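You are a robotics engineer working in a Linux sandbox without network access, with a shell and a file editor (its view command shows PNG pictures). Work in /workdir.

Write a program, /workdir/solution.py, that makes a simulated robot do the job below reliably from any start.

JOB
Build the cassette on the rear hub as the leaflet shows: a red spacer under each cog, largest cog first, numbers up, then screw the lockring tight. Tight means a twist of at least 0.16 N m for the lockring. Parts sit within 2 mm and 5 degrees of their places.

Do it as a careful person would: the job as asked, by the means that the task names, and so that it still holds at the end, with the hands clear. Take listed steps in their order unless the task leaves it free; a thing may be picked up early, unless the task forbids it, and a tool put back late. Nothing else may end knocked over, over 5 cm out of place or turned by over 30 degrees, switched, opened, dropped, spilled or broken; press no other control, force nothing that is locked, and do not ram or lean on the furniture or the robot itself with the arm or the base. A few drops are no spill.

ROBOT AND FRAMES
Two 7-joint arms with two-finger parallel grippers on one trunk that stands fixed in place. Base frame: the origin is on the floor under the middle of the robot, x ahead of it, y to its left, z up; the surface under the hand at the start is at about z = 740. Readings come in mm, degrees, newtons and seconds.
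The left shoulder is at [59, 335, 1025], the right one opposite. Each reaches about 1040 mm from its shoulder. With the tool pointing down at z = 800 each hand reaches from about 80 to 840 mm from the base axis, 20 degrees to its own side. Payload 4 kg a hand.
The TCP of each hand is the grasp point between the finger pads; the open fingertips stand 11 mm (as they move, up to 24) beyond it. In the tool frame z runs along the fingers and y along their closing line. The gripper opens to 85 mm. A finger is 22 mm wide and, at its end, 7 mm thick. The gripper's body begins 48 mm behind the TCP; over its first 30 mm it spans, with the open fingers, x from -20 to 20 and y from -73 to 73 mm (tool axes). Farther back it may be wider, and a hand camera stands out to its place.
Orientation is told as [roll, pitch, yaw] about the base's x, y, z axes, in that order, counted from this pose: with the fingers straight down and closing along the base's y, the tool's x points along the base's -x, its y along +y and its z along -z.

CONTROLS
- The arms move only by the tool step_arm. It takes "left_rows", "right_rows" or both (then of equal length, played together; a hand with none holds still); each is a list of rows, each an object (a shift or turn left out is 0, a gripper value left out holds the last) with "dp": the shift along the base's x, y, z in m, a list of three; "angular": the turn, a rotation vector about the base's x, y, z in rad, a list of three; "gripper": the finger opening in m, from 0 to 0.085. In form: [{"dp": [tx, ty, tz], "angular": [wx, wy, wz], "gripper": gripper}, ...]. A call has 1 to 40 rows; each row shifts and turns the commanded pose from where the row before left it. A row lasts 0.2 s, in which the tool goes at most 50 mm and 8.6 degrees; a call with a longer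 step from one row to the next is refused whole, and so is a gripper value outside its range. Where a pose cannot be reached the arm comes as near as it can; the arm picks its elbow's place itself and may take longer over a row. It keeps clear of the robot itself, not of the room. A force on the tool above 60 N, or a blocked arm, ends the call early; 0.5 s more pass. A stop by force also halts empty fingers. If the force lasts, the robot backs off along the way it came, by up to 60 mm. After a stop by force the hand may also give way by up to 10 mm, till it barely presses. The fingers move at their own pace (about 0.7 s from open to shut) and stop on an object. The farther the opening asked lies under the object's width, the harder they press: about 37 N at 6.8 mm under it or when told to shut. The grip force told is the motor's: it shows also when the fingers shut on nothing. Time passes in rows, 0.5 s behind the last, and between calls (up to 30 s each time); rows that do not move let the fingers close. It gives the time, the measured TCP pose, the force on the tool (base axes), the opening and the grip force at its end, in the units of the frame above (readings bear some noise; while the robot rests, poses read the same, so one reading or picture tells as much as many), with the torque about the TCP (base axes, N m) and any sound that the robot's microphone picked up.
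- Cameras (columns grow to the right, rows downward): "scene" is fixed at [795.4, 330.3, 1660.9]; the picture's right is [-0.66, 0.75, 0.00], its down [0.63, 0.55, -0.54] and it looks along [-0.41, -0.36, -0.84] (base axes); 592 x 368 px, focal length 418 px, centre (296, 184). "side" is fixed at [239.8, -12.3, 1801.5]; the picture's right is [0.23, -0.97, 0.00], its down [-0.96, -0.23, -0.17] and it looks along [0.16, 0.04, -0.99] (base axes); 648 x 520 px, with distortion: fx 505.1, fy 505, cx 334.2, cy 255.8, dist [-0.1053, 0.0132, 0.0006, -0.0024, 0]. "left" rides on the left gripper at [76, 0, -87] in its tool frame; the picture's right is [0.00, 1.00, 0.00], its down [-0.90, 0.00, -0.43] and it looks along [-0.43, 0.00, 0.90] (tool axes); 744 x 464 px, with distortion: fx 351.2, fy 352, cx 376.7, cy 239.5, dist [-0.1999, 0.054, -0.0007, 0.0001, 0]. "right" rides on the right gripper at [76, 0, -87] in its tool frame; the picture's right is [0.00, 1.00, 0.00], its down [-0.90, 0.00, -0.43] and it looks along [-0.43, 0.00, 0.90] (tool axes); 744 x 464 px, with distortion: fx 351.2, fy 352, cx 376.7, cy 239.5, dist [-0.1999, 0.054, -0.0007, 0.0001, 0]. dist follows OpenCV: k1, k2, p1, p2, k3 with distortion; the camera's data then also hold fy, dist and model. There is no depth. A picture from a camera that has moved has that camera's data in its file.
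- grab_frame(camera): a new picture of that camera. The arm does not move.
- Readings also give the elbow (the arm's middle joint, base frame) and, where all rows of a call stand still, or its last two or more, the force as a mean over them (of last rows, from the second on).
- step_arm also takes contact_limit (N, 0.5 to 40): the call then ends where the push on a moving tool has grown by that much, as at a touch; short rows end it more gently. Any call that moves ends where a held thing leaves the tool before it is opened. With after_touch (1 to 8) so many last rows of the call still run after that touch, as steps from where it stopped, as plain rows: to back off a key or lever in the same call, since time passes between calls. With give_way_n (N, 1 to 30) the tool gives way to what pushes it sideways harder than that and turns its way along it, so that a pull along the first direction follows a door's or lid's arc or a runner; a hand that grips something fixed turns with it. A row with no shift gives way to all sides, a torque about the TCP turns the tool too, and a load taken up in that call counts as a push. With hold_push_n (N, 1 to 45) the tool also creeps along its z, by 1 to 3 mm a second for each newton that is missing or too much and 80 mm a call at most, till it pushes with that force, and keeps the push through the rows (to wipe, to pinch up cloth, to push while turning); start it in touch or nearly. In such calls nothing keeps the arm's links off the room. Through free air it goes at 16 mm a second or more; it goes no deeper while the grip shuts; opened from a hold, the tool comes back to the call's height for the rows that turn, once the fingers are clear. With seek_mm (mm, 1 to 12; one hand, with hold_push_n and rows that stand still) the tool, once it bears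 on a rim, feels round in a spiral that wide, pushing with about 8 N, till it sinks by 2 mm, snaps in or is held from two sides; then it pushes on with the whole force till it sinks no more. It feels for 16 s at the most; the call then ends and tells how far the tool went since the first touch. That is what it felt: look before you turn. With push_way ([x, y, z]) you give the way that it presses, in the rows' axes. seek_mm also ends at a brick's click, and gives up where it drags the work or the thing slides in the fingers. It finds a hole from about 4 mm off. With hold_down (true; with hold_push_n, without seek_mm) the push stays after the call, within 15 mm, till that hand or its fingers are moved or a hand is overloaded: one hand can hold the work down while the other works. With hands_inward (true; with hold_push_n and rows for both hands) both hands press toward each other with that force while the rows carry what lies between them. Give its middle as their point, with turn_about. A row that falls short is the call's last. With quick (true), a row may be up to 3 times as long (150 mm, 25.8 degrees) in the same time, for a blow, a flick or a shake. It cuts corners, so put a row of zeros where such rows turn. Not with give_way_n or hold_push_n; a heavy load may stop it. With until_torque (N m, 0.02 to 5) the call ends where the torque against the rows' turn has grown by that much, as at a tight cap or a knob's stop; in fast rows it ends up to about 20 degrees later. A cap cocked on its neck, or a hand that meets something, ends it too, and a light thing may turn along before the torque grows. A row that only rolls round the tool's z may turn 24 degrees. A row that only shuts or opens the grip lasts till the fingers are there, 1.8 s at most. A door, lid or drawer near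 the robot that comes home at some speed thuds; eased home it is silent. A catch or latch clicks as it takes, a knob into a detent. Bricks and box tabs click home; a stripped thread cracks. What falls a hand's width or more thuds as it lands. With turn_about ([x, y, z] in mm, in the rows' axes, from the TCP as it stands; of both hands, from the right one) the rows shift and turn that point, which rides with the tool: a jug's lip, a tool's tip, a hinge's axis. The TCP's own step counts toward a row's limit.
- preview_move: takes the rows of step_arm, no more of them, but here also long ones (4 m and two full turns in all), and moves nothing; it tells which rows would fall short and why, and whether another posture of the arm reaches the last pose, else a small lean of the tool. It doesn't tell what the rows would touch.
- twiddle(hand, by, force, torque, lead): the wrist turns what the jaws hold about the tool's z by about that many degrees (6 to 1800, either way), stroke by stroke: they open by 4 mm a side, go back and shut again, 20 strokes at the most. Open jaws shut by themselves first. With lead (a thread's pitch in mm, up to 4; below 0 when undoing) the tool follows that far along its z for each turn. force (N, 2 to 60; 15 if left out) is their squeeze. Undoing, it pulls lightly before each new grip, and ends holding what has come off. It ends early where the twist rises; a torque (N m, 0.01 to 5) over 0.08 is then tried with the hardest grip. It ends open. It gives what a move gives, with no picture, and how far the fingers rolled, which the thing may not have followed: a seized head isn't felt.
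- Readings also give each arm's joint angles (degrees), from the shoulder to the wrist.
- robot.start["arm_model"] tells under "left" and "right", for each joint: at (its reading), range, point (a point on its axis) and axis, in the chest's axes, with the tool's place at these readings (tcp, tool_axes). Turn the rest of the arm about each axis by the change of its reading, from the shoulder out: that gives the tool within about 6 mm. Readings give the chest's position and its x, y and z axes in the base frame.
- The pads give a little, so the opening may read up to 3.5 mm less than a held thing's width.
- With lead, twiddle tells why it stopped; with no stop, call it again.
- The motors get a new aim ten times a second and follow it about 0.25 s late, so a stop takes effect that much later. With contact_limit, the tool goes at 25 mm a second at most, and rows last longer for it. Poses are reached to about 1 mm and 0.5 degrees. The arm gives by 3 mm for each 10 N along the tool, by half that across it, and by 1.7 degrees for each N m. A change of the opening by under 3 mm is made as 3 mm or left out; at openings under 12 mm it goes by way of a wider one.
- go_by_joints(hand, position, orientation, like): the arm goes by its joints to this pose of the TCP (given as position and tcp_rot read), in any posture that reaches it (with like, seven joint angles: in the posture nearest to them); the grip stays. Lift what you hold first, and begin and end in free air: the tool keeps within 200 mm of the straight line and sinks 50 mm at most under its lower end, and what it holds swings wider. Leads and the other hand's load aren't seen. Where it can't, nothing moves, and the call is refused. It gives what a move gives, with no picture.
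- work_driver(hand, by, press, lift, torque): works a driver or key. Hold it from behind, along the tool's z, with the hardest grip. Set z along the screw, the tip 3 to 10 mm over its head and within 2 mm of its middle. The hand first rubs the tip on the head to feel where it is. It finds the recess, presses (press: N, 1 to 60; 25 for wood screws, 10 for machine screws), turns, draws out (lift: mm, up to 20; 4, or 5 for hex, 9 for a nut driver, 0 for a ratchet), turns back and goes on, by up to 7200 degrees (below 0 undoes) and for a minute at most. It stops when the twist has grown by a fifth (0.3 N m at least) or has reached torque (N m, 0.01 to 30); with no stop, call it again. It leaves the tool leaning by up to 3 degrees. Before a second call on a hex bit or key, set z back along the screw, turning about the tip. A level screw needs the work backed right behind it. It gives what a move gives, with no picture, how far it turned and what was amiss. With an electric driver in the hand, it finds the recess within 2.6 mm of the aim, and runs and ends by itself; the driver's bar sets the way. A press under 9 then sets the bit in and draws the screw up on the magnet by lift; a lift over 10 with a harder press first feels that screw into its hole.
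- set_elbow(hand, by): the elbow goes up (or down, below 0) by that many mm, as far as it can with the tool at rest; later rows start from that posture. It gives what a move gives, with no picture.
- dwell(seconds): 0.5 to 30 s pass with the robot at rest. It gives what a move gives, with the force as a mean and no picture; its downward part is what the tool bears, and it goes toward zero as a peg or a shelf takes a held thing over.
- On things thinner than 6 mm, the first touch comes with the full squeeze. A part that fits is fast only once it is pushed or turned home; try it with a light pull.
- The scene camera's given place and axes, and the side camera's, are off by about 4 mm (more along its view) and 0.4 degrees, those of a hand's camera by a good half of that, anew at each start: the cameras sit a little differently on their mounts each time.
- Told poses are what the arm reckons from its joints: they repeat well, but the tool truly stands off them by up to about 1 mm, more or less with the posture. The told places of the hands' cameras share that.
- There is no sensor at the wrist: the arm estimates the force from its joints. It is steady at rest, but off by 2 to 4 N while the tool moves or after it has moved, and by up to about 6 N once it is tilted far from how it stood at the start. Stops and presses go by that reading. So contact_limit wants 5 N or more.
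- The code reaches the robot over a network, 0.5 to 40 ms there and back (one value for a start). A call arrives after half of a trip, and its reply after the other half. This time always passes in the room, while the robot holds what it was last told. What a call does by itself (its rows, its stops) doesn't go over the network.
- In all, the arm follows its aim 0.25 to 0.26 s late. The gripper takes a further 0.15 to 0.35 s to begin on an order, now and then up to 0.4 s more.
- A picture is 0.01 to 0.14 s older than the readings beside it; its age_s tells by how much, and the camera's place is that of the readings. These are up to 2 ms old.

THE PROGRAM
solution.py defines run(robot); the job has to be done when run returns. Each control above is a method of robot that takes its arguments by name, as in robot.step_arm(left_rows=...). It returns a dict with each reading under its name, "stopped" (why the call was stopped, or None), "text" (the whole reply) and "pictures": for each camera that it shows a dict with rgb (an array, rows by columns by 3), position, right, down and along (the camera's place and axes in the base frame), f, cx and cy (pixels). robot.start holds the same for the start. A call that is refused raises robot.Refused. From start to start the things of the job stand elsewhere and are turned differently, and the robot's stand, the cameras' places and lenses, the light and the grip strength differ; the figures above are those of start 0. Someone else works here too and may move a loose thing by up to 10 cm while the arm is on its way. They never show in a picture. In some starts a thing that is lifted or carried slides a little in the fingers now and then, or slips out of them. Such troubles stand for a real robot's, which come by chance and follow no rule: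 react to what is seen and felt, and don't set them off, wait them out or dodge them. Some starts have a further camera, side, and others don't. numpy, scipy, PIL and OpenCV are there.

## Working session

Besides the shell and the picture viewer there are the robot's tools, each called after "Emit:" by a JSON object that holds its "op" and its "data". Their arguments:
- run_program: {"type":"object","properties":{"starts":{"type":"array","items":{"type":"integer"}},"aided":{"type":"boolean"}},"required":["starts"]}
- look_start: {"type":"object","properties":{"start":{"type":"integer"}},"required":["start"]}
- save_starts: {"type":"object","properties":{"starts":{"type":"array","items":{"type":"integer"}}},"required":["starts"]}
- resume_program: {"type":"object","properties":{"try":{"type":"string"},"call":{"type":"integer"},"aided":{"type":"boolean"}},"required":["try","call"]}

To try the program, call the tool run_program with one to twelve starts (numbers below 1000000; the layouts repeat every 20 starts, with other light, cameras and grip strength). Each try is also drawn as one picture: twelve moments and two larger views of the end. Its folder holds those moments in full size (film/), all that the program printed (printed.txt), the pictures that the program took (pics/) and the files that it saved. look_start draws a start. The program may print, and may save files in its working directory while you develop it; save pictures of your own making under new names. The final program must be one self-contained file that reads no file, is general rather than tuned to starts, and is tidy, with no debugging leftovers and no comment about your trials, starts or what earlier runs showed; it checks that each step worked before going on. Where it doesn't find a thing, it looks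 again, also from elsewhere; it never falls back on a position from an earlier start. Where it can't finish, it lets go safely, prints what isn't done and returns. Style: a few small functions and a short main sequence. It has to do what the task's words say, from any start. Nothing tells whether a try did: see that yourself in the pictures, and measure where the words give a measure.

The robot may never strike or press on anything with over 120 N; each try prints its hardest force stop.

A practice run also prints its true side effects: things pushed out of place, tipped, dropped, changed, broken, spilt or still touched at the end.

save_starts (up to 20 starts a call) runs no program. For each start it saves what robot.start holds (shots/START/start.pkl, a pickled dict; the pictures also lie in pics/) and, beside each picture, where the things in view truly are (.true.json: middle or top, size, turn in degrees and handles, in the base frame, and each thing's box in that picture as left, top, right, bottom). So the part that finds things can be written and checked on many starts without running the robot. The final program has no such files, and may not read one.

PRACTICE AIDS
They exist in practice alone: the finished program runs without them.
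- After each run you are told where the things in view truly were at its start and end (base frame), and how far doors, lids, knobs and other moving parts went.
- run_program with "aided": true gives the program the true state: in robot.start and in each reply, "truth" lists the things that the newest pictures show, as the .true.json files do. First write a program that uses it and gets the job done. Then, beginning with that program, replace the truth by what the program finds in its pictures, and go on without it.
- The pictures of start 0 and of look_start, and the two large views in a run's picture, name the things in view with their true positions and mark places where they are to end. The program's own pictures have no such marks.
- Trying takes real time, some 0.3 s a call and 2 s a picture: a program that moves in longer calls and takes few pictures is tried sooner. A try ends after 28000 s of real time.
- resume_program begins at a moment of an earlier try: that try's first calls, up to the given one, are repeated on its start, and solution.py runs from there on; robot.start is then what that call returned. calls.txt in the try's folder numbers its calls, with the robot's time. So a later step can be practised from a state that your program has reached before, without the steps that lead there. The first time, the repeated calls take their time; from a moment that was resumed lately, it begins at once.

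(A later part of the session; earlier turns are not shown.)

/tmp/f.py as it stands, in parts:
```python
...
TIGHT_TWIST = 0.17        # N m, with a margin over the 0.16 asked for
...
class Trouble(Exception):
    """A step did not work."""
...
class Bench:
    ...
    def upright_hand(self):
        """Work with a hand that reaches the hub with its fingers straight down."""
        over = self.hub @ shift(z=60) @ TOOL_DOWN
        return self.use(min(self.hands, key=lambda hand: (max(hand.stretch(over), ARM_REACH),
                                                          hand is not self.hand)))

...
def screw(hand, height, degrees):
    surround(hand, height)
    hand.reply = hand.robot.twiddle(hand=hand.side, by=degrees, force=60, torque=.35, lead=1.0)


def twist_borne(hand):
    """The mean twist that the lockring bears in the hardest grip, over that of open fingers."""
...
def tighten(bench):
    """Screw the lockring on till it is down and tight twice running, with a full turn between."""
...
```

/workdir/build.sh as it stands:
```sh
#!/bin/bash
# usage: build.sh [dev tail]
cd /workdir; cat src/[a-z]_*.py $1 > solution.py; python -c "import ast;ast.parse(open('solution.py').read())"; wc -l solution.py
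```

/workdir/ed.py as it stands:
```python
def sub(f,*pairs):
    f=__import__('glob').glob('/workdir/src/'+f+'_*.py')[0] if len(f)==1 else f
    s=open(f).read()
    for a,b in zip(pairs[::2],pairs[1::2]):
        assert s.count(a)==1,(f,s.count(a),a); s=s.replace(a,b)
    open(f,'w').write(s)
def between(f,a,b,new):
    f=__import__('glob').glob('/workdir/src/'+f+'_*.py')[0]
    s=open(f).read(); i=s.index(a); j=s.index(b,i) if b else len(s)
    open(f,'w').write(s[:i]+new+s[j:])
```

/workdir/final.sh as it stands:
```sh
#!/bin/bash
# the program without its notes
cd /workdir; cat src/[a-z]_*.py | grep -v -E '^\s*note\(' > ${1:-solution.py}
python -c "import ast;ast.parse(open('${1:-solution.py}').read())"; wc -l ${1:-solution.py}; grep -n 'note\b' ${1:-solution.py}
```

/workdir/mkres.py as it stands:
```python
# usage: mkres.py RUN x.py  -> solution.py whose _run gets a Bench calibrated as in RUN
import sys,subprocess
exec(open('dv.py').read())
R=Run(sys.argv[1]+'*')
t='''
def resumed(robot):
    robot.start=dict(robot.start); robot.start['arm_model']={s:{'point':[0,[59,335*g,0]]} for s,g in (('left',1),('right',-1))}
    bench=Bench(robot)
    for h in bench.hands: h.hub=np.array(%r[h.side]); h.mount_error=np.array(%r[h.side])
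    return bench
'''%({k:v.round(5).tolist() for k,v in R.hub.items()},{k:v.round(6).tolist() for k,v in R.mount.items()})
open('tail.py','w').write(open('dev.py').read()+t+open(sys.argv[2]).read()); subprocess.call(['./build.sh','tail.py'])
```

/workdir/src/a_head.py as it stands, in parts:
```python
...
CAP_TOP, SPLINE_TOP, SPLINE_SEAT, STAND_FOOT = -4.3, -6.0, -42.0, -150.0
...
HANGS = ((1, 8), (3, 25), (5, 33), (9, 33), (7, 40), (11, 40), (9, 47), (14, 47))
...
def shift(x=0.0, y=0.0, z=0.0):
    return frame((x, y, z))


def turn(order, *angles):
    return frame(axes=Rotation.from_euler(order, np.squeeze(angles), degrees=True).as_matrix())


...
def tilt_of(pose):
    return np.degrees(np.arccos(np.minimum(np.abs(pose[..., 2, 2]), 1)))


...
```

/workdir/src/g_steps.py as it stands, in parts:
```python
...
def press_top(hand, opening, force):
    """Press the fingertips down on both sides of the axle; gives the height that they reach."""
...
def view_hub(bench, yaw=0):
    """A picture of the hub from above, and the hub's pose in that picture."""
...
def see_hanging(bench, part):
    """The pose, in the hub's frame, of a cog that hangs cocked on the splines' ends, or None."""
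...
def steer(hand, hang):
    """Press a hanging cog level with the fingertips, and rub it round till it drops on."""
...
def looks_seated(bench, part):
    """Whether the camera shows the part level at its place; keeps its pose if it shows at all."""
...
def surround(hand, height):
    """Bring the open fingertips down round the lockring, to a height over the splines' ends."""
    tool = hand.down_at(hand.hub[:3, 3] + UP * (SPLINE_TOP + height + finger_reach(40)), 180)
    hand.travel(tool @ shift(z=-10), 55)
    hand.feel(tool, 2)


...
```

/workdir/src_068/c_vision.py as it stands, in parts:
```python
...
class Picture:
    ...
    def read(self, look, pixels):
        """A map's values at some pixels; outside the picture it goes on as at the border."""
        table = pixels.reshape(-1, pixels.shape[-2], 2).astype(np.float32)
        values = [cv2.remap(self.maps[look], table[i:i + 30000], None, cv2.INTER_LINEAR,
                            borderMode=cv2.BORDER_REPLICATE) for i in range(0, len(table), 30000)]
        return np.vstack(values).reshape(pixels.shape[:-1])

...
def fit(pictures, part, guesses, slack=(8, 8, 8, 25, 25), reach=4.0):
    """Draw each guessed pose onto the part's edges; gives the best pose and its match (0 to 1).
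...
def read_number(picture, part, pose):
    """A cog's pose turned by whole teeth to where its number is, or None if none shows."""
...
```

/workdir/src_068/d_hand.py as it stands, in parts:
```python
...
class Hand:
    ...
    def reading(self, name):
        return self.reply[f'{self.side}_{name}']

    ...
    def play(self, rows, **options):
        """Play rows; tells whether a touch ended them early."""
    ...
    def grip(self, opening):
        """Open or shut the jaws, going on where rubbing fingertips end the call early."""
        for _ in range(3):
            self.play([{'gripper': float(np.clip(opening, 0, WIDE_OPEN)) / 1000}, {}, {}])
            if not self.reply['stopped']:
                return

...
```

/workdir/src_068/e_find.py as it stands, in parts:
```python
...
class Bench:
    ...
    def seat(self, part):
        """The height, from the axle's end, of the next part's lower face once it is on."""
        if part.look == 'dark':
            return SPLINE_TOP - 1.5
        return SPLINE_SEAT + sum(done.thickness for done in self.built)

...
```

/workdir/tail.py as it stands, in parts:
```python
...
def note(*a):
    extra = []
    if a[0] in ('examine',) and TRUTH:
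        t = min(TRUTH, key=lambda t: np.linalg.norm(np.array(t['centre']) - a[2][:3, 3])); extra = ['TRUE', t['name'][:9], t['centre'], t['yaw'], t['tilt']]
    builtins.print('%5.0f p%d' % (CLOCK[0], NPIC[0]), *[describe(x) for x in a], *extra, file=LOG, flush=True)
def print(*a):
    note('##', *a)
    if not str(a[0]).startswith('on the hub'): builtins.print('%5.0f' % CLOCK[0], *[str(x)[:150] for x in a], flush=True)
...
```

View /workdir/v/a.png

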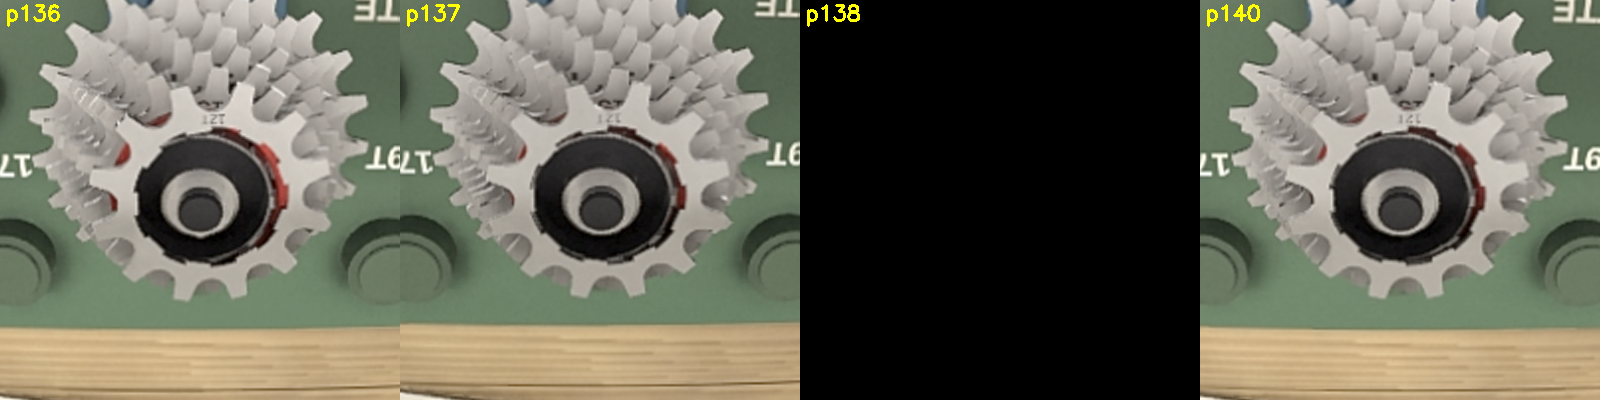

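```bash
cd /workdir && cat > e.py <<'E'
exec(open('ed.py').read())
between('g','def see_hanging','def steer','''def see_hanging(bench, part):
    """The pose, in the hub's frame, of a cog that hangs cocked on the splines' ends, or None."""
    hangs = np.array([turn('z', way) @ shift(off, 0, SPLINE_TOP + 1.5 - .4 * off)
                      @ turn('zy', -way, tilt) @ spin
                      for way, (off, tilt), spin in product(range(0, 360, 12), HANGS, part.spins)])
    for yaw in (0, 180):
        picture, hub = view_hub(bench, yaw)
        pose, match = fit([picture], part, hub @ hangs, (3, 3, 3, 10, 10), 3)
        pose = read_number(picture, part, pose)
        note('hanging', None if pose is None else np.linalg.inv(hub) @ pose, match)
        if pose is not None and match > .4:
            part.pose = pose
            return np.linalg.inv(hub) @ pose
    return None


''')
between('g','    error = np.linalg.inv(seat) @ pose\n    is_down','def put_on','''    error = np.linalg.inv(seat) @ pose
    is_down = -2.2 < error[2, 3] < min(2.2, (SPLINE_TOP - bench.seat(part)) / 2)
    is_square = np.hypot(*error[:2, 3]) < 1.1 and tilt_of(error) < 2.4
    return is_down and is_square and np.trace(error[:3, :3]) > 2.99


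def is_seated(bench, part, released):
    """Look whether the part lies at its place; if it hangs or stops short, work it down."""
    for _ in range(6):
        if looks_seated(bench, part):
            return True
        hang = see_hanging(bench, part) if part.teeth else None
        if hang is None:
            break
        if np.hypot(*hang[:2, 3]) > 10.5:      # not round the axle: pressing would tip it off
            return False
        steer(bench.hand, hang)
    if part.pose is None and not released:
        return False
    top = press_top(bench.hand, 28 if part.look == 'dark' else 36.5, 12)
    felt = abs(top - bench.seat(part) - part.thickness) < 1.2
    return looks_seated(bench, part) or (felt and (part.pose is not None or not part.teeth))


''')
E
python e.py; grep -n "twiddle\|grab" runs/068_start2754/calls.txt | tail -12; cat > x.py <<'E'
def _run(robot):
    bench = resumed(robot)
    hand = bench.hands[0] if robot.start['left_position'][1] < 150 else bench.hands[1]
    print(hand.side, hand.pose[:3, 3], hand.reading('finger_gap'))
    for h in (.7, -.5, 2.0, .7):
        surround(hand, h); tw = []
        for opening in (0, 50) * 7:
            hand.grip(opening)
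            hand.play([{'angular': [0, 0, -np.radians(1.5)], 'gripper': opening / 1000}] * 3)
            tw.append(hand.reading('ft_torque')[2])
            if opening == 0: g = hand.reading('grip_force'), hand.reading('finger_gap'), hand.reading('contact_force'), hand.pose[2, 3]
        print(h, round(np.mean(tw[::2]) - np.mean(tw[1::2]), 3), g)
E
python mkres.py 068_start2754 x.py
```

```text
515:515 705.7 s grab_frame
518:518 712.3 s grab_frame
521:521 715.1 s grab_frame
533:533 731.1 s grab_frame
542:542 749.2 s grab_frame
546:546 826.0 s twiddle
551:551 872.1 s twiddle
593:593 978.2 s twiddle
635:635 1085.2 s twiddle
677:677 1192.0 s twiddle
719:719 1300.1 s twiddle
761:761 1409.2 s twiddle
1285 solution.py
```

Emit:
{"op": "resume_program", "data": {"try": "068_start2754", "call": 593, "aided": true}}

```text
start 2754: the program ran to its end; ended at 1158 s after 128 calls; force stops 0; side effects: none; picture: runs/073_start2754/film.png
truly, at the start (base frame, mm): cassette spacer middle [324.0, 207.0, 755.0], turned -90.0 degrees; twenty-one-tooth cog middle [520.0, 186.0, 761.0], turned -90.0 degrees; cassette spacer middle [324.0, 138.0, 755.0], turned -90.0 degrees; nineteen-tooth cog middle [585.0, 90.0, 761.0], turned -90.0 degrees; cassette spacer middle [324.0, 69.0, 755.0], turned -90.0 degrees; seventeen-tooth cog middle [585.0, -88.0, 761.0], turned -90.0 degrees; cassette spacer middle [324.0, 0.0, 755.0], turned -90.0 degrees; sixteen-tooth cog middle [518.0, -190.0, 761.0], turned -90.0 degrees; cassette spacer middle [324.0, -69.0, 755.0], turned -90.0 degrees; fifteen-tooth cog middle [408.0, 198.0, 761.0], turned -90.0 degrees; cassette spacer middle [324.0, -138.0, 755.0], turned -90.0 degrees; fourteen-tooth cog middle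 [412.0, 103.0, 761.0], turned -90.0 degrees; cassette spacer middle [324.0, -207.0, 755.0], turned -90.0 degrees; thirteen-tooth cog middle [412.0, -103.0, 761.0], turned -90.0 degrees; cassette spacer middle [392.0, 0.0, 755.0], turned -90.0 degrees; twelve-tooth cog middle [408.0, -198.0, 761.0], turned -90.0 degrees
truly, at the end (base frame, mm): cassette spacer middle [475.0, 0.0, 862.0], turned -87.0 degrees; twenty-one-tooth cog middle [475.0, 0.0, 856.0], turned -90.0 degrees; cassette spacer middle [475.0, 0.0, 871.0], turned -91.0 degrees; nineteen-tooth cog middle [475.0, 0.0, 860.0], turned -90.0 degrees; cassette spacer middle [475.0, 0.0, 880.0], turned -92.0 degrees; seventeen-tooth cog middle [475.0, 0.0, 864.0], turned -91.0 degrees; cassette spacer middle [475.0, 0.0, 884.0], turned -91.0 degrees; sixteen-tooth cog middle [475.0, 0.0, 869.0], turned -90.0 degrees; cassette spacer middle [475.0, 0.0, 875.0], turned -88.0 degrees; fifteen-tooth cog middle [475.0, 0.0, 873.0], turned -90.0 degrees; cassette spacer middle [475.0, 0.0, 867.0], turned -90.0 degrees; fourteen-tooth cog middle [475.0, 0.0, 878.0], turned -90.0 degrees; cassette spacer middle [475.0, 0.0, 858.0], turned -87.0 degrees; thirteen-tooth cog middle [475.0, 0.0, 882.0], turned -90.0 degrees; cassette spacer middle [475.0, 0.0, 853.0], turned -90.0 degrees; twelve-tooth cog middle [475.0, 0.0, 887.0], turned -90.0 degrees
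    0 right [474.6   0.  912.3] 58.9
 1024 0.7 0.193 (20.4, 40.0, [0.5, -3.3, 0.3], np.float64(910.2))
 1068 -0.5 0.174 (21.1, 40.0, [-1.4, -4.4, 0.4], np.float64(909.9))
 1112 2.0 0.209 (20.3, 40.0, [-1.2, -3.8, -0.4], np.float64(912.2))
 1158 0.7 0.199 (20.7, 40.0, [0.0, -3.1, -0.6], np.float64(911.0))
sim 1158 s, real 791 s, 0 pictures {'step_arm': 151}
```

```bash
cd /workdir && cat > e.py <<'E'
exec(open('ed.py').read())
between('g','def tighten','def run','''def tighten(bench):
    """Screw the lockring on till it is down and bears the twist, by the mean of two rounds."""
    hand, twists = bench.upright_hand(), [0]
    screw(hand, 4, 1080)
    for _ in range(8):
        screw(hand, 1.3, 400)
        is_down = press_top(hand, 28, 6) < SPLINE_TOP + 7.2
        twists.append(twist_borne(hand) if is_down else 0)
        if np.mean(twists[-2:]) > TIGHT_TWIST:
            return
    raise Trouble('the lockring does not come tight')


''')
E
python e.py; ./final.sh /tmp/f.py; python unused.py /tmp/f.py; awk 'length>100' /tmp/f.py; ./build.sh dev.py
```

```text
1208 /tmp/f.py
long fit 30
unused def run
1267 solution.py
```

Emit:
{"op": "run_program", "data": {"starts": [3000,3021,3042,3063,3084,3105,3126,3147,3168,3189,3210,3231]}}

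```text
start 3000: the program ran to its end; ended at 1132 s after 709 calls; force stops 0; side effects: none; picture: runs/074_start3000/film.png
truly, at the start (base frame, mm): cassette spacer middle [374.0, 207.0, 755.0], turned -90.0 degrees; twenty-one-tooth cog middle [570.0, 186.0, 761.0], turned -90.0 degrees; cassette spacer middle [374.0, 138.0, 755.0], turned -90.0 degrees; nineteen-tooth cog middle [635.0, 90.0, 761.0], turned -90.0 degrees; cassette spacer middle [374.0, 69.0, 755.0], turned -90.0 degrees; seventeen-tooth cog middle [635.0, -88.0, 761.0], turned -90.0 degrees; cassette spacer middle [374.0, 0.0, 755.0], turned -90.0 degrees; sixteen-tooth cog middle [568.0, -190.0, 761.0], turned -90.0 degrees; cassette spacer middle [374.0, -69.0, 755.0], turned -90.0 degrees; fifteen-tooth cog middle [458.0, 198.0, 761.0], turned -90.0 degrees; cassette spacer middle [374.0, -138.0, 755.0], turned -90.0 degrees; fourteen-tooth cog middle [462.0, 103.0, 761.0], turned -90.0 degrees; cassette spacer middle [374.0, -207.0, 755.0], turned -90.0 degrees; thirteen-tooth cog middle [462.0, -103.0, 761.0], turned -90.0 degrees; cassette spacer middle [442.0, 0.0, 755.0], turned -90.0 degrees; twelve-tooth cog middle [458.0, -198.0, 761.0], turned -90.0 degrees
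truly, at the end (base frame, mm): cassette spacer middle [525.0, 0.0, 862.0], turned -91.0 degrees; twenty-one-tooth cog middle [525.0, 0.0, 856.0], turned -90.0 degrees; cassette spacer middle [525.0, 0.0, 871.0], turned -90.0 degrees; nineteen-tooth cog middle [525.0, 0.0, 860.0], turned -90.0 degrees; cassette spacer middle [525.0, 0.0, 880.0], turned -89.0 degrees; seventeen-tooth cog middle [525.0, 1.0, 864.0], turned -91.0 degrees; cassette spacer middle [525.0, 0.0, 884.0], turned -89.0 degrees; sixteen-tooth cog middle [525.0, 0.0, 869.0], turned -89.0 degrees; cassette spacer middle [525.0, 0.0, 875.0], turned -88.0 degrees; fifteen-tooth cog middle [525.0, 0.0, 873.0], turned -89.0 degrees; cassette spacer middle [525.0, 0.0, 867.0], turned -89.0 degrees; fourteen-tooth cog middle [525.0, 1.0, 878.0], turned -90.0 degrees; cassette spacer middle [525.0, 0.0, 858.0], turned -90.0 degrees; thirteen-tooth cog middle [525.0, 0.0, 882.0], turned -90.0 degrees; cassette spacer middle [525.0, 0.0, 853.0], turned -90.0 degrees; twelve-tooth cog middle [525.0, 0.0, 887.0], turned -90.0 degrees
  718 lockring: it slipped out of the fingers
 1125 The cassette is built and the lockring is tight.
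sim 1132 s, real 1526 s, 100 pictures {'step_arm': 1182, 'go_by_joints': 7, 'grab_frame': 142, 'preview_move': 10, 'twiddle': 133}

start 3021: the program ran to its end; ended at 989 s after 618 calls; force stops 0; side effects: none; picture: runs/074_start3021/film.png
truly, at the start (base frame, mm): cassette spacer middle [424.0, 257.0, 755.0], turned -90.0 degrees; twenty-one-tooth cog middle [620.0, 236.0, 761.0], turned -90.0 degrees; cassette spacer middle [424.0, 188.0, 755.0], turned -90.0 degrees; nineteen-tooth cog middle [685.0, 140.0, 761.0], turned -90.0 degrees; cassette spacer middle [424.0, 119.0, 755.0], turned -90.0 degrees; seventeen-tooth cog middle [685.0, -38.0, 761.0], turned -90.0 degrees; cassette spacer middle [424.0, 50.0, 755.0], turned -90.0 degrees; sixteen-tooth cog middle [618.0, -140.0, 761.0], turned -90.0 degrees; cassette spacer middle [423.0, -19.0, 755.0], turned -90.0 degrees; fifteen-tooth cog middle [508.0, 250.0, 761.0], turned -87.0 degrees; cassette spacer middle [424.0, -88.0, 755.0], turned -90.0 degrees; fourteen-tooth cog middle [512.0, 153.0, 761.0], turned -90.0 degrees; cassette spacer middle [424.0, -157.0, 755.0], turned -90.0 degrees; thirteen-tooth cog middle [512.0, -53.0, 761.0], turned -90.0 degrees; cassette spacer middle [492.0, 50.0, 755.0], turned -90.0 degrees; twelve-tooth cog middle [508.0, -148.0, 761.0], turned -90.0 degrees
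truly, at the end (base frame, mm): cassette spacer middle [575.0, 50.0, 858.0], turned -91.0 degrees; twenty-one-tooth cog middle [575.0, 50.0, 856.0], turned -92.0 degrees; cassette spacer middle [575.0, 50.0, 871.0], turned -90.0 degrees; nineteen-tooth cog middle [575.0, 50.0, 860.0], turned -89.0 degrees; cassette spacer middle [575.0, 50.0, 880.0], turned -89.0 degrees; seventeen-tooth cog middle [575.0, 50.0, 864.0], turned -90.0 degrees; cassette spacer middle [575.0, 50.0, 884.0], turned -91.0 degrees; sixteen-tooth cog middle [575.0, 50.0, 869.0], turned -90.0 degrees; cassette spacer middle [575.0, 50.0, 875.0], turned -91.0 degrees; fifteen-tooth cog middle [575.0, 51.0, 873.0], turned -90.0 degrees; cassette spacer middle [575.0, 50.0, 867.0], turned -89.0 degrees; fourteen-tooth cog middle [575.0, 51.0, 878.0], turned -90.0 degrees; cassette spacer middle [575.0, 50.0, 862.0], turned -88.0 degrees; thirteen-tooth cog middle [575.0, 50.0, 882.0], turned -90.0 degrees; cassette spacer middle [575.0, 50.0, 853.0], turned -91.0 degrees; twelve-tooth cog middle [575.0, 50.0, 887.0], turned -90.0 degrees
  982 The cassette is built and the lockring is tight.
sim 989 s, real 1746 s, 94 pictures {'step_arm': 1438, 'go_by_joints': 6, 'grab_frame': 134, 'preview_move': 9, 'twiddle': 109}

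start 3042: the program ran to its end; ended at 1080 s after 654 calls; force stops 0; side effects: none; picture: runs/074_start3042/film.png
truly, at the start (base frame, mm): cassette spacer middle [474.0, 257.0, 755.0], turned -90.0 degrees; twenty-one-tooth cog middle [670.0, 236.0, 761.0], turned -90.0 degrees; cassette spacer middle [474.0, 188.0, 755.0], turned -90.0 degrees; nineteen-tooth cog middle [735.0, 140.0, 761.0], turned -90.0 degrees; cassette spacer middle [474.0, 119.0, 755.0], turned -90.0 degrees; seventeen-tooth cog middle [735.0, -38.0, 761.0], turned -90.0 degrees; cassette spacer middle [474.0, 50.0, 755.0], turned -90.0 degrees; sixteen-tooth cog middle [668.0, -140.0, 761.0], turned -90.0 degrees; cassette spacer middle [474.0, -19.0, 755.0], turned -90.0 degrees; fifteen-tooth cog middle [558.0, 248.0, 761.0], turned -90.0 degrees; cassette spacer middle [474.0, -88.0, 755.0], turned -90.0 degrees; fourteen-tooth cog middle [562.0, 153.0, 761.0], turned -90.0 degrees; cassette spacer middle [474.0, -157.0, 755.0], turned -90.0 degrees; thirteen-tooth cog middle [562.0, -53.0, 761.0], turned -90.0 degrees; cassette spacer middle [541.0, 51.0, 755.0], turned -91.0 degrees; twelve-tooth cog middle [558.0, -148.0, 761.0], turned -90.0 degrees
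truly, at the end (base frame, mm): cassette spacer middle [625.0, 50.0, 862.0], turned -92.0 degrees; twenty-one-tooth cog middle [625.0, 50.0, 856.0], turned -90.0 degrees; cassette spacer middle [625.0, 50.0, 871.0], turned -89.0 degrees; nineteen-tooth cog middle [625.0, 51.0, 860.0], turned -90.0 degrees; cassette spacer middle [625.0, 50.0, 880.0], turned -90.0 degrees; seventeen-tooth cog middle [625.0, 50.0, 864.0], turned -89.0 degrees; cassette spacer middle [625.0, 50.0, 884.0], turned -91.0 degrees; sixteen-tooth cog middle [625.0, 50.0, 869.0], turned -90.0 degrees; cassette spacer middle [625.0, 50.0, 875.0], turned -88.0 degrees; fifteen-tooth cog middle [625.0, 50.0, 873.0], turned -89.0 degrees; cassette spacer middle [625.0, 50.0, 867.0], turned -91.0 degrees; fourteen-tooth cog middle [625.0, 50.0, 878.0], turned -90.0 degrees; cassette spacer middle [625.0, 50.0, 858.0], turned -86.0 degrees; thirteen-tooth cog middle [625.0, 50.0, 882.0], turned -90.0 degrees; cassette spacer middle [625.0, 50.0, 853.0], turned -91.0 degrees; twelve-tooth cog middle [625.0, 50.0, 887.0], turned -90.0 degrees
 1073 The cassette is built and the lockring is tight.
sim 1080 s, real 1429 s, 88 pictures {'step_arm': 1038, 'grab_frame': 138, 'go_by_joints': 3, 'preview_move': 14, 'twiddle': 194}

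start 3063: the program ran to its end; ended at 1058 s after 655 calls; force stops 0; side effects: none; picture: runs/074_start3063/film.png
truly, at the start (base frame, mm): cassette spacer middle [324.0, 157.0, 755.0], turned -90.0 degrees; twenty-one-tooth cog middle [520.0, 136.0, 761.0], turned -90.0 degrees; cassette spacer middle [324.0, 88.0, 755.0], turned -90.0 degrees; nineteen-tooth cog middle [585.0, 40.0, 761.0], turned -90.0 degrees; cassette spacer middle [324.0, 19.0, 755.0], turned -90.0 degrees; seventeen-tooth cog middle [585.0, -138.0, 761.0], turned -90.0 degrees; cassette spacer middle [324.0, -50.0, 755.0], turned -90.0 degrees; sixteen-tooth cog middle [518.0, -240.0, 761.0], turned -90.0 degrees; cassette spacer middle [324.0, -119.0, 755.0], turned -90.0 degrees; fifteen-tooth cog middle [408.0, 148.0, 761.0], turned -90.0 degrees; cassette spacer middle [324.0, -188.0, 755.0], turned -90.0 degrees; fourteen-tooth cog middle [412.0, 53.0, 761.0], turned -90.0 degrees; cassette spacer middle [324.0, -257.0, 755.0], turned -90.0 degrees; thirteen-tooth cog middle [412.0, -153.0, 761.0], turned -90.0 degrees; cassette spacer middle [392.0, -50.0, 755.0], turned -90.0 degrees; twelve-tooth cog middle [408.0, -248.0, 761.0], turned -89.0 degrees
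truly, at the end (base frame, mm): cassette spacer middle [475.0, -50.0, 862.0], turned -90.0 degrees; twenty-one-tooth cog middle [475.0, -50.0, 856.0], turned -90.0 degrees; cassette spacer middle [475.0, -50.0, 871.0], turned -93.0 degrees; nineteen-tooth cog middle [475.0, -50.0, 860.0], turned -90.0 degrees; cassette spacer middle [475.0, -50.0, 880.0], turned -90.0 degrees; seventeen-tooth cog middle [475.0, -49.0, 864.0], turned -89.0 degrees; cassette spacer middle [475.0, -50.0, 884.0], turned -90.0 degrees; sixteen-tooth cog middle [475.0, -49.0, 869.0], turned -90.0 degrees; cassette spacer middle [475.0, -50.0, 875.0], turned -89.0 degrees; fifteen-tooth cog middle [475.0, -49.0, 873.0], turned -90.0 degrees; cassette spacer middle [475.0, -50.0, 867.0], turned -91.0 degrees; fourteen-tooth cog middle [475.0, -49.0, 878.0], turned -90.0 degrees; cassette spacer middle [475.0, -50.0, 858.0], turned -90.0 degrees; thirteen-tooth cog middle [475.0, -50.0, 882.0], turned -90.0 degrees; cassette spacer middle [475.0, -50.0, 853.0], turned -91.0 degrees; twelve-tooth cog middle [475.0, -50.0, 887.0], turned -90.0 degrees
 1051 The cassette is built and the lockring is tight.
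sim 1058 s, real 1390 s, 90 pictures {'step_arm': 1033, 'grab_frame': 120, 'go_by_joints': 5, 'preview_move': 9, 'twiddle': 180}

start 3084: the program ran to its end; ended at 1004 s after 635 calls; force stops 0; side effects: none; picture: runs/074_start3084/film.png
truly, at the start (base frame, mm): cassette spacer middle [274.0, 157.0, 755.0], turned -90.0 degrees; twenty-one-tooth cog middle [470.0, 136.0, 761.0], turned -90.0 degrees; cassette spacer middle [274.0, 88.0, 755.0], turned -90.0 degrees; nineteen-tooth cog middle [535.0, 40.0, 761.0], turned -90.0 degrees; cassette spacer middle [274.0, 19.0, 755.0], turned -90.0 degrees; seventeen-tooth cog middle [535.0, -138.0, 761.0], turned -90.0 degrees; cassette spacer middle [274.0, -50.0, 755.0], turned -90.0 degrees; sixteen-tooth cog middle [468.0, -240.0, 761.0], turned -90.0 degrees; cassette spacer middle [274.0, -119.0, 755.0], turned -90.0 degrees; fifteen-tooth cog middle [358.0, 148.0, 761.0], turned -90.0 degrees; cassette spacer middle [274.0, -188.0, 755.0], turned -90.0 degrees; fourteen-tooth cog middle [363.0, 53.0, 761.0], turned -91.0 degrees; cassette spacer middle [274.0, -257.0, 755.0], turned -90.0 degrees; thirteen-tooth cog middle [362.0, -153.0, 761.0], turned -90.0 degrees; cassette spacer middle [342.0, -50.0, 755.0], turned -90.0 degrees; twelve-tooth cog middle [358.0, -248.0, 761.0], turned -90.0 degrees
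truly, at the end (base frame, mm): cassette spacer middle [425.0, -50.0, 862.0], turned -91.0 degrees; twenty-one-tooth cog middle [425.0, -50.0, 856.0], turned -90.0 degrees; cassette spacer middle [425.0, -50.0, 871.0], turned -92.0 degrees; nineteen-tooth cog middle [425.0, -50.0, 860.0], turned -90.0 degrees; cassette spacer middle [425.0, -50.0, 880.0], turned -89.0 degrees; seventeen-tooth cog middle [425.0, -49.0, 864.0], turned -89.0 degrees; cassette spacer middle [425.0, -50.0, 884.0], turned -91.0 degrees; sixteen-tooth cog middle [425.0, -50.0, 869.0], turned -90.0 degrees; cassette spacer middle [425.0, -50.0, 875.0], turned -90.0 degrees; fifteen-tooth cog middle [425.0, -50.0, 873.0], turned -91.0 degrees; cassette spacer middle [425.0, -50.0, 867.0], turned -89.0 degrees; fourteen-tooth cog middle [425.0, -50.0, 878.0], turned -90.0 degrees; cassette spacer middle [425.0, -50.0, 858.0], turned -92.0 degrees; thirteen-tooth cog middle [425.0, -50.0, 882.0], turned -90.0 degrees; cassette spacer middle [425.0, -50.0, 853.0], turned -89.0 degrees; twelve-tooth cog middle [425.0, -50.0, 887.0], turned -90.0 degrees
  994 The cassette is built and the lockring is tight.
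sim 1004 s, real 1322 s, 93 pictures {'step_arm': 1001, 'go_by_joints': 7, 'grab_frame': 124, 'preview_move': 10, 'twiddle': 134}

start 3105: the program ran to its end; ended at 1115 s after 703 calls; force stops 0; side effects: none; picture: runs/074_start3105/film.png
truly, at the start (base frame, mm): cassette spacer middle [424.0, 257.0, 755.0], turned -90.0 degrees; twenty-one-tooth cog middle [620.0, 236.0, 761.0], turned -90.0 degrees; cassette spacer middle [424.0, 188.0, 755.0], turned -90.0 degrees; nineteen-tooth cog middle [685.0, 140.0, 761.0], turned -90.0 degrees; cassette spacer middle [424.0, 119.0, 755.0], turned -90.0 degrees; seventeen-tooth cog middle [685.0, -38.0, 761.0], turned -90.0 degrees; cassette spacer middle [424.0, 50.0, 755.0], turned -90.0 degrees; sixteen-tooth cog middle [618.0, -140.0, 761.0], turned -90.0 degrees; cassette spacer middle [424.0, -19.0, 755.0], turned -90.0 degrees; fifteen-tooth cog middle [508.0, 248.0, 761.0], turned -90.0 degrees; cassette spacer middle [424.0, -88.0, 755.0], turned -90.0 degrees; fourteen-tooth cog middle [512.0, 153.0, 761.0], turned -90.0 degrees; cassette spacer middle [424.0, -157.0, 755.0], turned -90.0 degrees; thirteen-tooth cog middle [512.0, -53.0, 761.0], turned -90.0 degrees; cassette spacer middle [492.0, 50.0, 755.0], turned -90.0 degrees; twelve-tooth cog middle [508.0, -148.0, 761.0], turned -90.0 degrees
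truly, at the end (base frame, mm): cassette spacer middle [575.0, 50.0, 862.0], turned -90.0 degrees; twenty-one-tooth cog middle [575.0, 50.0, 856.0], turned -90.0 degrees; cassette spacer middle [575.0, 50.0, 871.0], turned -91.0 degrees; nineteen-tooth cog middle [575.0, 50.0, 860.0], turned -90.0 degrees; cassette spacer middle [575.0, 50.0, 880.0], turned -90.0 degrees; seventeen-tooth cog middle [575.0, 50.0, 864.0], turned -90.0 degrees; cassette spacer middle [575.0, 50.0, 884.0], turned -90.0 degrees; sixteen-tooth cog middle [575.0, 50.0, 869.0], turned -91.0 degrees; cassette spacer middle [575.0, 50.0, 875.0], turned -90.0 degrees; fifteen-tooth cog middle [575.0, 50.0, 873.0], turned -91.0 degrees; cassette spacer middle [575.0, 50.0, 867.0], turned -91.0 degrees; fourteen-tooth cog middle [575.0, 50.0, 878.0], turned -90.0 degrees; cassette spacer middle [575.0, 50.0, 858.0], turned -91.0 degrees; thirteen-tooth cog middle [575.0, 50.0, 882.0], turned -91.0 degrees; cassette spacer middle [575.0, 50.0, 853.0], turned -90.0 degrees; twelve-tooth cog middle [575.0, 50.0, 887.0], turned -90.0 degrees
 1108 The cassette is built and the lockring is tight.
sim 1115 s, real 1774 s, 95 pictures {'step_arm': 1415, 'grab_frame': 154, 'go_by_joints': 5, 'preview_move': 18, 'twiddle': 136}

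start 3126: the program ran to its end; ended at 1153 s after 708 calls; force stops 0; side effects: none; picture: runs/074_start3126/film.png
truly, at the start (base frame, mm): cassette spacer middle [274.0, 257.0, 755.0], turned -90.0 degrees; twenty-one-tooth cog middle [470.0, 236.0, 761.0], turned -90.0 degrees; cassette spacer middle [274.0, 188.0, 755.0], turned -90.0 degrees; nineteen-tooth cog middle [535.0, 140.0, 761.0], turned -90.0 degrees; cassette spacer middle [274.0, 119.0, 755.0], turned -90.0 degrees; seventeen-tooth cog middle [535.0, -38.0, 761.0], turned -90.0 degrees; cassette spacer middle [274.0, 50.0, 755.0], turned -90.0 degrees; sixteen-tooth cog middle [468.0, -140.0, 761.0], turned -90.0 degrees; cassette spacer middle [274.0, -19.0, 755.0], turned -90.0 degrees; fifteen-tooth cog middle [358.0, 248.0, 761.0], turned -90.0 degrees; cassette spacer middle [274.0, -88.0, 755.0], turned -90.0 degrees; fourteen-tooth cog middle [362.0, 153.0, 761.0], turned -90.0 degrees; cassette spacer middle [274.0, -157.0, 755.0], turned -90.0 degrees; thirteen-tooth cog middle [362.0, -53.0, 761.0], turned -90.0 degrees; cassette spacer middle [342.0, 50.0, 755.0], turned -90.0 degrees; twelve-tooth cog middle [358.0, -148.0, 761.0], turned -90.0 degrees
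truly, at the end (base frame, mm): cassette spacer middle [425.0, 50.0, 862.0], turned -89.0 degrees; twenty-one-tooth cog middle [425.0, 50.0, 856.0], turned -90.0 degrees; cassette spacer middle [425.0, 50.0, 871.0], turned -94.0 degrees; nineteen-tooth cog middle [425.0, 50.0, 860.0], turned -91.0 degrees; cassette spacer middle [425.0, 50.0, 880.0], turned -89.0 degrees; seventeen-tooth cog middle [425.0, 51.0, 864.0], turned -90.0 degrees; cassette spacer middle [425.0, 50.0, 884.0], turned -89.0 degrees; sixteen-tooth cog middle [425.0, 50.0, 869.0], turned -91.0 degrees; cassette spacer middle [425.0, 50.0, 875.0], turned -89.0 degrees; fifteen-tooth cog middle [425.0, 50.0, 873.0], turned -90.0 degrees; cassette spacer middle [425.0, 50.0, 867.0], turned -90.0 degrees; fourteen-tooth cog middle [425.0, 50.0, 878.0], turned -90.0 degrees; cassette spacer middle [425.0, 50.0, 858.0], turned -91.0 degrees; thirteen-tooth cog middle [425.0, 50.0, 882.0], turned -90.0 degrees; cassette spacer middle [425.0, 50.0, 853.0], turned -91.0 degrees; twelve-tooth cog middle [425.0, 51.0, 887.0], turned -91.0 degrees
  201 21T cog: it slipped out of the fingers
 1146 The cassette is built and the lockring is tight.
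sim 1153 s, real 1513 s, 100 pictures {'step_arm': 1124, 'go_by_joints': 6, 'grab_frame': 159, 'preview_move': 9, 'twiddle': 160}

start 3147: the program ran to its end; ended at 963 s after 615 calls; force stops 0; side effects: none; picture: runs/074_start3147/film.png
truly, at the start (base frame, mm): cassette spacer middle [374.0, 307.0, 755.0], turned -90.0 degrees; twenty-one-tooth cog middle [570.0, 286.0, 761.0], turned -90.0 degrees; cassette spacer middle [374.0, 238.0, 755.0], turned -90.0 degrees; nineteen-tooth cog middle [635.0, 190.0, 761.0], turned -90.0 degrees; cassette spacer middle [374.0, 169.0, 755.0], turned -90.0 degrees; seventeen-tooth cog middle [635.0, 12.0, 761.0], turned -90.0 degrees; cassette spacer middle [374.0, 100.0, 755.0], turned -90.0 degrees; sixteen-tooth cog middle [568.0, -90.0, 761.0], turned -90.0 degrees; cassette spacer middle [374.0, 31.0, 755.0], turned -90.0 degrees; fifteen-tooth cog middle [458.0, 298.0, 761.0], turned -90.0 degrees; cassette spacer middle [374.0, -38.0, 755.0], turned -90.0 degrees; fourteen-tooth cog middle [462.0, 203.0, 761.0], turned -90.0 degrees; cassette spacer middle [374.0, -107.0, 755.0], turned -90.0 degrees; thirteen-tooth cog middle [462.0, -3.0, 761.0], turned -90.0 degrees; cassette spacer middle [442.0, 100.0, 755.0], turned -90.0 degrees; twelve-tooth cog middle [458.0, -98.0, 761.0], turned -90.0 degrees
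truly, at the end (base frame, mm): cassette spacer middle [525.0, 100.0, 862.0], turned -89.0 degrees; twenty-one-tooth cog middle [525.0, 101.0, 856.0], turned -90.0 degrees; cassette spacer middle [525.0, 100.0, 871.0], turned -92.0 degrees; nineteen-tooth cog middle [525.0, 101.0, 860.0], turned -91.0 degrees; cassette spacer middle [525.0, 100.0, 880.0], turned -91.0 degrees; seventeen-tooth cog middle [525.0, 101.0, 864.0], turned -90.0 degrees; cassette spacer middle [525.0, 100.0, 884.0], turned -90.0 degrees; sixteen-tooth cog middle [525.0, 101.0, 869.0], turned -90.0 degrees; cassette spacer middle [525.0, 100.0, 875.0], turned -89.0 degrees; fifteen-tooth cog middle [525.0, 100.0, 873.0], turned -90.0 degrees; cassette spacer middle [525.0, 100.0, 867.0], turned -91.0 degrees; fourteen-tooth cog middle [525.0, 100.0, 878.0], turned -90.0 degrees; cassette spacer middle [525.0, 100.0, 858.0], turned -90.0 degrees; thirteen-tooth cog middle [525.0, 100.0, 882.0], turned -90.0 degrees; cassette spacer middle [525.0, 100.0, 853.0], turned -89.0 degrees; twelve-tooth cog middle [525.0, 100.0, 887.0], turned -90.0 degrees
  956 The cassette is built and the lockring is tight.
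sim 963 s, real 1352 s, 91 pictures {'step_arm': 1028, 'grab_frame': 122, 'go_by_joints': 10, 'preview_move': 9, 'twiddle': 125}

start 3168: the program ran to its end; ended at 1063 s after 653 calls; force stops 0; side effects: none; picture: runs/074_start3168/film.png
truly, at the start (base frame, mm): cassette spacer middle [324.0, 257.0, 755.0], turned -90.0 degrees; twenty-one-tooth cog middle [520.0, 236.0, 761.0], turned -90.0 degrees; cassette spacer middle [324.0, 188.0, 755.0], turned -90.0 degrees; nineteen-tooth cog middle [585.0, 140.0, 761.0], turned -90.0 degrees; cassette spacer middle [324.0, 119.0, 755.0], turned -90.0 degrees; seventeen-tooth cog middle [585.0, -38.0, 761.0], turned -90.0 degrees; cassette spacer middle [324.0, 50.0, 755.0], turned -90.0 degrees; sixteen-tooth cog middle [518.0, -140.0, 761.0], turned -90.0 degrees; cassette spacer middle [324.0, -19.0, 755.0], turned -90.0 degrees; fifteen-tooth cog middle [408.0, 248.0, 761.0], turned -90.0 degrees; cassette spacer middle [324.0, -88.0, 755.0], turned -90.0 degrees; fourteen-tooth cog middle [412.0, 153.0, 761.0], turned -90.0 degrees; cassette spacer middle [324.0, -157.0, 755.0], turned -90.0 degrees; thirteen-tooth cog middle [412.0, -53.0, 761.0], turned -90.0 degrees; cassette spacer middle [392.0, 50.0, 755.0], turned -90.0 degrees; twelve-tooth cog middle [408.0, -148.0, 761.0], turned -90.0 degrees
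truly, at the end (base frame, mm): cassette spacer middle [475.0, 50.0, 862.0], turned -87.0 degrees; twenty-one-tooth cog middle [475.0, 50.0, 856.0], turned -90.0 degrees; cassette spacer middle [475.0, 50.0, 871.0], turned -88.0 degrees; nineteen-tooth cog middle [475.0, 50.0, 860.0], turned -89.0 degrees; cassette spacer middle [475.0, 50.0, 880.0], turned -90.0 degrees; seventeen-tooth cog middle [475.0, 50.0, 864.0], turned -90.0 degrees; cassette spacer middle [475.0, 50.0, 884.0], turned -90.0 degrees; sixteen-tooth cog middle [475.0, 50.0, 869.0], turned -90.0 degrees; cassette spacer middle [475.0, 50.0, 875.0], turned -92.0 degrees; fifteen-tooth cog middle [475.0, 50.0, 873.0], turned -90.0 degrees; cassette spacer middle [475.0, 50.0, 867.0], turned -91.0 degrees; fourteen-tooth cog middle [475.0, 50.0, 878.0], turned -90.0 degrees; cassette spacer middle [475.0, 50.0, 858.0], turned -94.0 degrees; thirteen-tooth cog middle [475.0, 50.0, 882.0], turned -90.0 degrees; cassette spacer middle [475.0, 50.0, 853.0], turned -93.0 degrees; twelve-tooth cog middle [475.0, 50.0, 887.0], turned -90.0 degrees
  409 16T cog: it slipped out of the fingers
 1056 The cassette is built and the lockring is tight.
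sim 1063 s, real 1447 s, 97 pictures {'step_arm': 1116, 'go_by_joints': 13, 'grab_frame': 131, 'preview_move': 10, 'twiddle': 123}

start 3189: the program ran to its end; ended at 1071 s after 679 calls; force stops 0; side effects: none; picture: runs/074_start3189/film.png
truly, at the start (base frame, mm): cassette spacer middle [374.0, 207.0, 755.0], turned -90.0 degrees; twenty-one-tooth cog middle [570.0, 186.0, 761.0], turned -90.0 degrees; cassette spacer middle [374.0, 138.0, 755.0], turned -90.0 degrees; nineteen-tooth cog middle [635.0, 90.0, 761.0], turned -90.0 degrees; cassette spacer middle [374.0, 69.0, 755.0], turned -90.0 degrees; seventeen-tooth cog middle [635.0, -88.0, 761.0], turned -90.0 degrees; cassette spacer middle [374.0, 0.0, 755.0], turned -90.0 degrees; sixteen-tooth cog middle [568.0, -190.0, 761.0], turned -90.0 degrees; cassette spacer middle [374.0, -69.0, 755.0], turned -90.0 degrees; fifteen-tooth cog middle [457.0, 198.0, 761.0], turned -84.0 degrees; cassette spacer middle [374.0, -138.0, 755.0], turned -90.0 degrees; fourteen-tooth cog middle [462.0, 103.0, 761.0], turned -90.0 degrees; cassette spacer middle [374.0, -207.0, 755.0], turned -90.0 degrees; thirteen-tooth cog middle [462.0, -103.0, 761.0], turned -90.0 degrees; cassette spacer middle [442.0, 0.0, 755.0], turned -90.0 degrees; twelve-tooth cog middle [458.0, -198.0, 761.0], turned -90.0 degrees
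truly, at the end (base frame, mm): cassette spacer middle [525.0, 0.0, 862.0], turned -90.0 degrees; twenty-one-tooth cog middle [525.0, 1.0, 856.0], turned -90.0 degrees; cassette spacer middle [525.0, 0.0, 871.0], turned -90.0 degrees; nineteen-tooth cog middle [525.0, 0.0, 860.0], turned -90.0 degrees; cassette spacer middle [525.0, 0.0, 875.0], turned -87.0 degrees; seventeen-tooth cog middle [525.0, 1.0, 864.0], turned -90.0 degrees; cassette spacer middle [525.0, 0.0, 884.0], turned -90.0 degrees; sixteen-tooth cog middle [525.0, 0.0, 869.0], turned -90.0 degrees; cassette spacer middle [525.0, 0.0, 880.0], turned -88.0 degrees; fifteen-tooth cog middle [525.0, 0.0, 873.0], turned -90.0 degrees; cassette spacer middle [525.0, 0.0, 867.0], turned -89.0 degrees; fourteen-tooth cog middle [525.0, 1.0, 878.0], turned -90.0 degrees; cassette spacer middle [525.0, 0.0, 858.0], turned -87.0 degrees; thirteen-tooth cog middle [525.0, 0.0, 882.0], turned -90.0 degrees; cassette spacer middle [525.0, 0.0, 853.0], turned -90.0 degrees; twelve-tooth cog middle [525.0, 0.0, 887.0], turned -91.0 degrees
 1064 The cassette is built and the lockring is tight.
sim 1071 s, real 1451 s, 96 pictures {'step_arm': 1123, 'grab_frame': 135, 'go_by_joints': 8, 'preview_move': 9, 'twiddle': 129}

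start 3210: the program ran to its end; ended at 1130 s after 686 calls; force stops 0; side effects: none; picture: runs/074_start3210/film.png
truly, at the start (base frame, mm): cassette spacer middle [474.0, 157.0, 755.0], turned -90.0 degrees; twenty-one-tooth cog middle [670.0, 136.0, 761.0], turned -90.0 degrees; cassette spacer middle [474.0, 88.0, 755.0], turned -90.0 degrees; nineteen-tooth cog middle [735.0, 40.0, 761.0], turned -90.0 degrees; cassette spacer middle [474.0, 19.0, 755.0], turned -90.0 degrees; seventeen-tooth cog middle [735.0, -138.0, 761.0], turned -90.0 degrees; cassette spacer middle [474.0, -50.0, 755.0], turned -90.0 degrees; sixteen-tooth cog middle [668.0, -240.0, 761.0], turned -90.0 degrees; cassette spacer middle [474.0, -119.0, 755.0], turned -90.0 degrees; fifteen-tooth cog middle [558.0, 148.0, 761.0], turned -90.0 degrees; cassette spacer middle [474.0, -188.0, 755.0], turned -90.0 degrees; fourteen-tooth cog middle [562.0, 53.0, 761.0], turned -90.0 degrees; cassette spacer middle [474.0, -257.0, 755.0], turned -90.0 degrees; thirteen-tooth cog middle [562.0, -153.0, 761.0], turned -90.0 degrees; cassette spacer middle [542.0, -50.0, 755.0], turned -90.0 degrees; twelve-tooth cog middle [558.0, -248.0, 761.0], turned -90.0 degrees
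truly, at the end (base frame, mm): cassette spacer middle [625.0, -50.0, 858.0], turned -90.0 degrees; twenty-one-tooth cog middle [625.0, -49.0, 856.0], turned -91.0 degrees; cassette spacer middle [625.0, -50.0, 867.0], turned -90.0 degrees; nineteen-tooth cog middle [625.0, -50.0, 860.0], turned -90.0 degrees; cassette spacer middle [625.0, -50.0, 875.0], turned -90.0 degrees; seventeen-tooth cog middle [625.0, -49.0, 864.0], turned -90.0 degrees; cassette spacer middle [625.0, -50.0, 884.0], turned -89.0 degrees; sixteen-tooth cog middle [625.0, -50.0, 869.0], turned -90.0 degrees; cassette spacer middle [625.0, -50.0, 880.0], turned -90.0 degrees; fifteen-tooth cog middle [625.0, -49.0, 873.0], turned -90.0 degrees; cassette spacer middle [625.0, -50.0, 871.0], turned -88.0 degrees; fourteen-tooth cog middle [625.0, -49.0, 878.0], turned -89.0 degrees; cassette spacer middle [625.0, -50.0, 862.0], turned -88.0 degrees; thirteen-tooth cog middle [625.0, -50.0, 882.0], turned -90.0 degrees; cassette spacer middle [625.0, -50.0, 853.0], turned -90.0 degrees; twelve-tooth cog middle [625.0, -49.0, 887.0], turned -89.0 degrees
 1123 The cassette is built and the lockring is tight.
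sim 1130 s, real 1864 s, 98 pictures {'step_arm': 1530, 'grab_frame': 135, 'go_by_joints': 5, 'preview_move': 9, 'twiddle': 113}

start 3231: the program ran to its end; ended at 986 s after 611 calls; force stops 0; side effects: none; picture: runs/074_start3231/film.png
truly, at the start (base frame, mm): cassette spacer middle [274.0, 107.0, 755.0], turned -90.0 degrees; twenty-one-tooth cog middle [470.0, 86.0, 761.0], turned -90.0 degrees; cassette spacer middle [274.0, 38.0, 755.0], turned -90.0 degrees; nineteen-tooth cog middle [535.0, -10.0, 761.0], turned -90.0 degrees; cassette spacer middle [274.0, -31.0, 755.0], turned -90.0 degrees; seventeen-tooth cog middle [535.0, -188.0, 761.0], turned -90.0 degrees; cassette spacer middle [274.0, -100.0, 755.0], turned -90.0 degrees; sixteen-tooth cog middle [468.0, -290.0, 761.0], turned -90.0 degrees; cassette spacer middle [274.0, -169.0, 755.0], turned -90.0 degrees; fifteen-tooth cog middle [358.0, 98.0, 761.0], turned -90.0 degrees; cassette spacer middle [274.0, -238.0, 755.0], turned -90.0 degrees; fourteen-tooth cog middle [362.0, 3.0, 761.0], turned -90.0 degrees; cassette spacer middle [274.0, -307.0, 755.0], turned -90.0 degrees; thirteen-tooth cog middle [362.0, -203.0, 761.0], turned -90.0 degrees; cassette spacer middle [342.0, -100.0, 755.0], turned -90.0 degrees; twelve-tooth cog middle [358.0, -298.0, 761.0], turned -90.0 degrees
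truly, at the end (base frame, mm): cassette spacer middle [425.0, -100.0, 862.0], turned -94.0 degrees; twenty-one-tooth cog middle [425.0, -100.0, 856.0], turned -91.0 degrees; cassette spacer middle [425.0, -100.0, 871.0], turned -89.0 degrees; nineteen-tooth cog middle [425.0, -100.0, 860.0], turned -90.0 degrees; cassette spacer middle [425.0, -100.0, 880.0], turned -91.0 degrees; seventeen-tooth cog middle [425.0, -99.0, 864.0], turned -90.0 degrees; cassette spacer middle [425.0, -100.0, 884.0], turned -89.0 degrees; sixteen-tooth cog middle [425.0, -100.0, 869.0], turned -90.0 degrees; cassette spacer middle [425.0, -100.0, 875.0], turned -87.0 degrees; fifteen-tooth cog middle [425.0, -100.0, 873.0], turned -90.0 degrees; cassette spacer middle [425.0, -100.0, 867.0], turned -87.0 degrees; fourteen-tooth cog middle [425.0, -100.0, 878.0], turned -90.0 degrees; cassette spacer middle [425.0, -100.0, 858.0], turned -92.0 degrees; thirteen-tooth cog middle [425.0, -100.0, 882.0], turned -90.0 degrees; cassette spacer middle [425.0, -100.0, 853.0], turned -90.0 degrees; twelve-tooth cog middle [425.0, -100.0, 887.0], turned -89.0 degrees
  976 The cassette is built and the lockring is tight.
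sim 986 s, real 1332 s, 87 pictures {'step_arm': 1008, 'go_by_joints': 9, 'grab_frame': 134, 'preview_move': 10, 'twiddle': 121}
```

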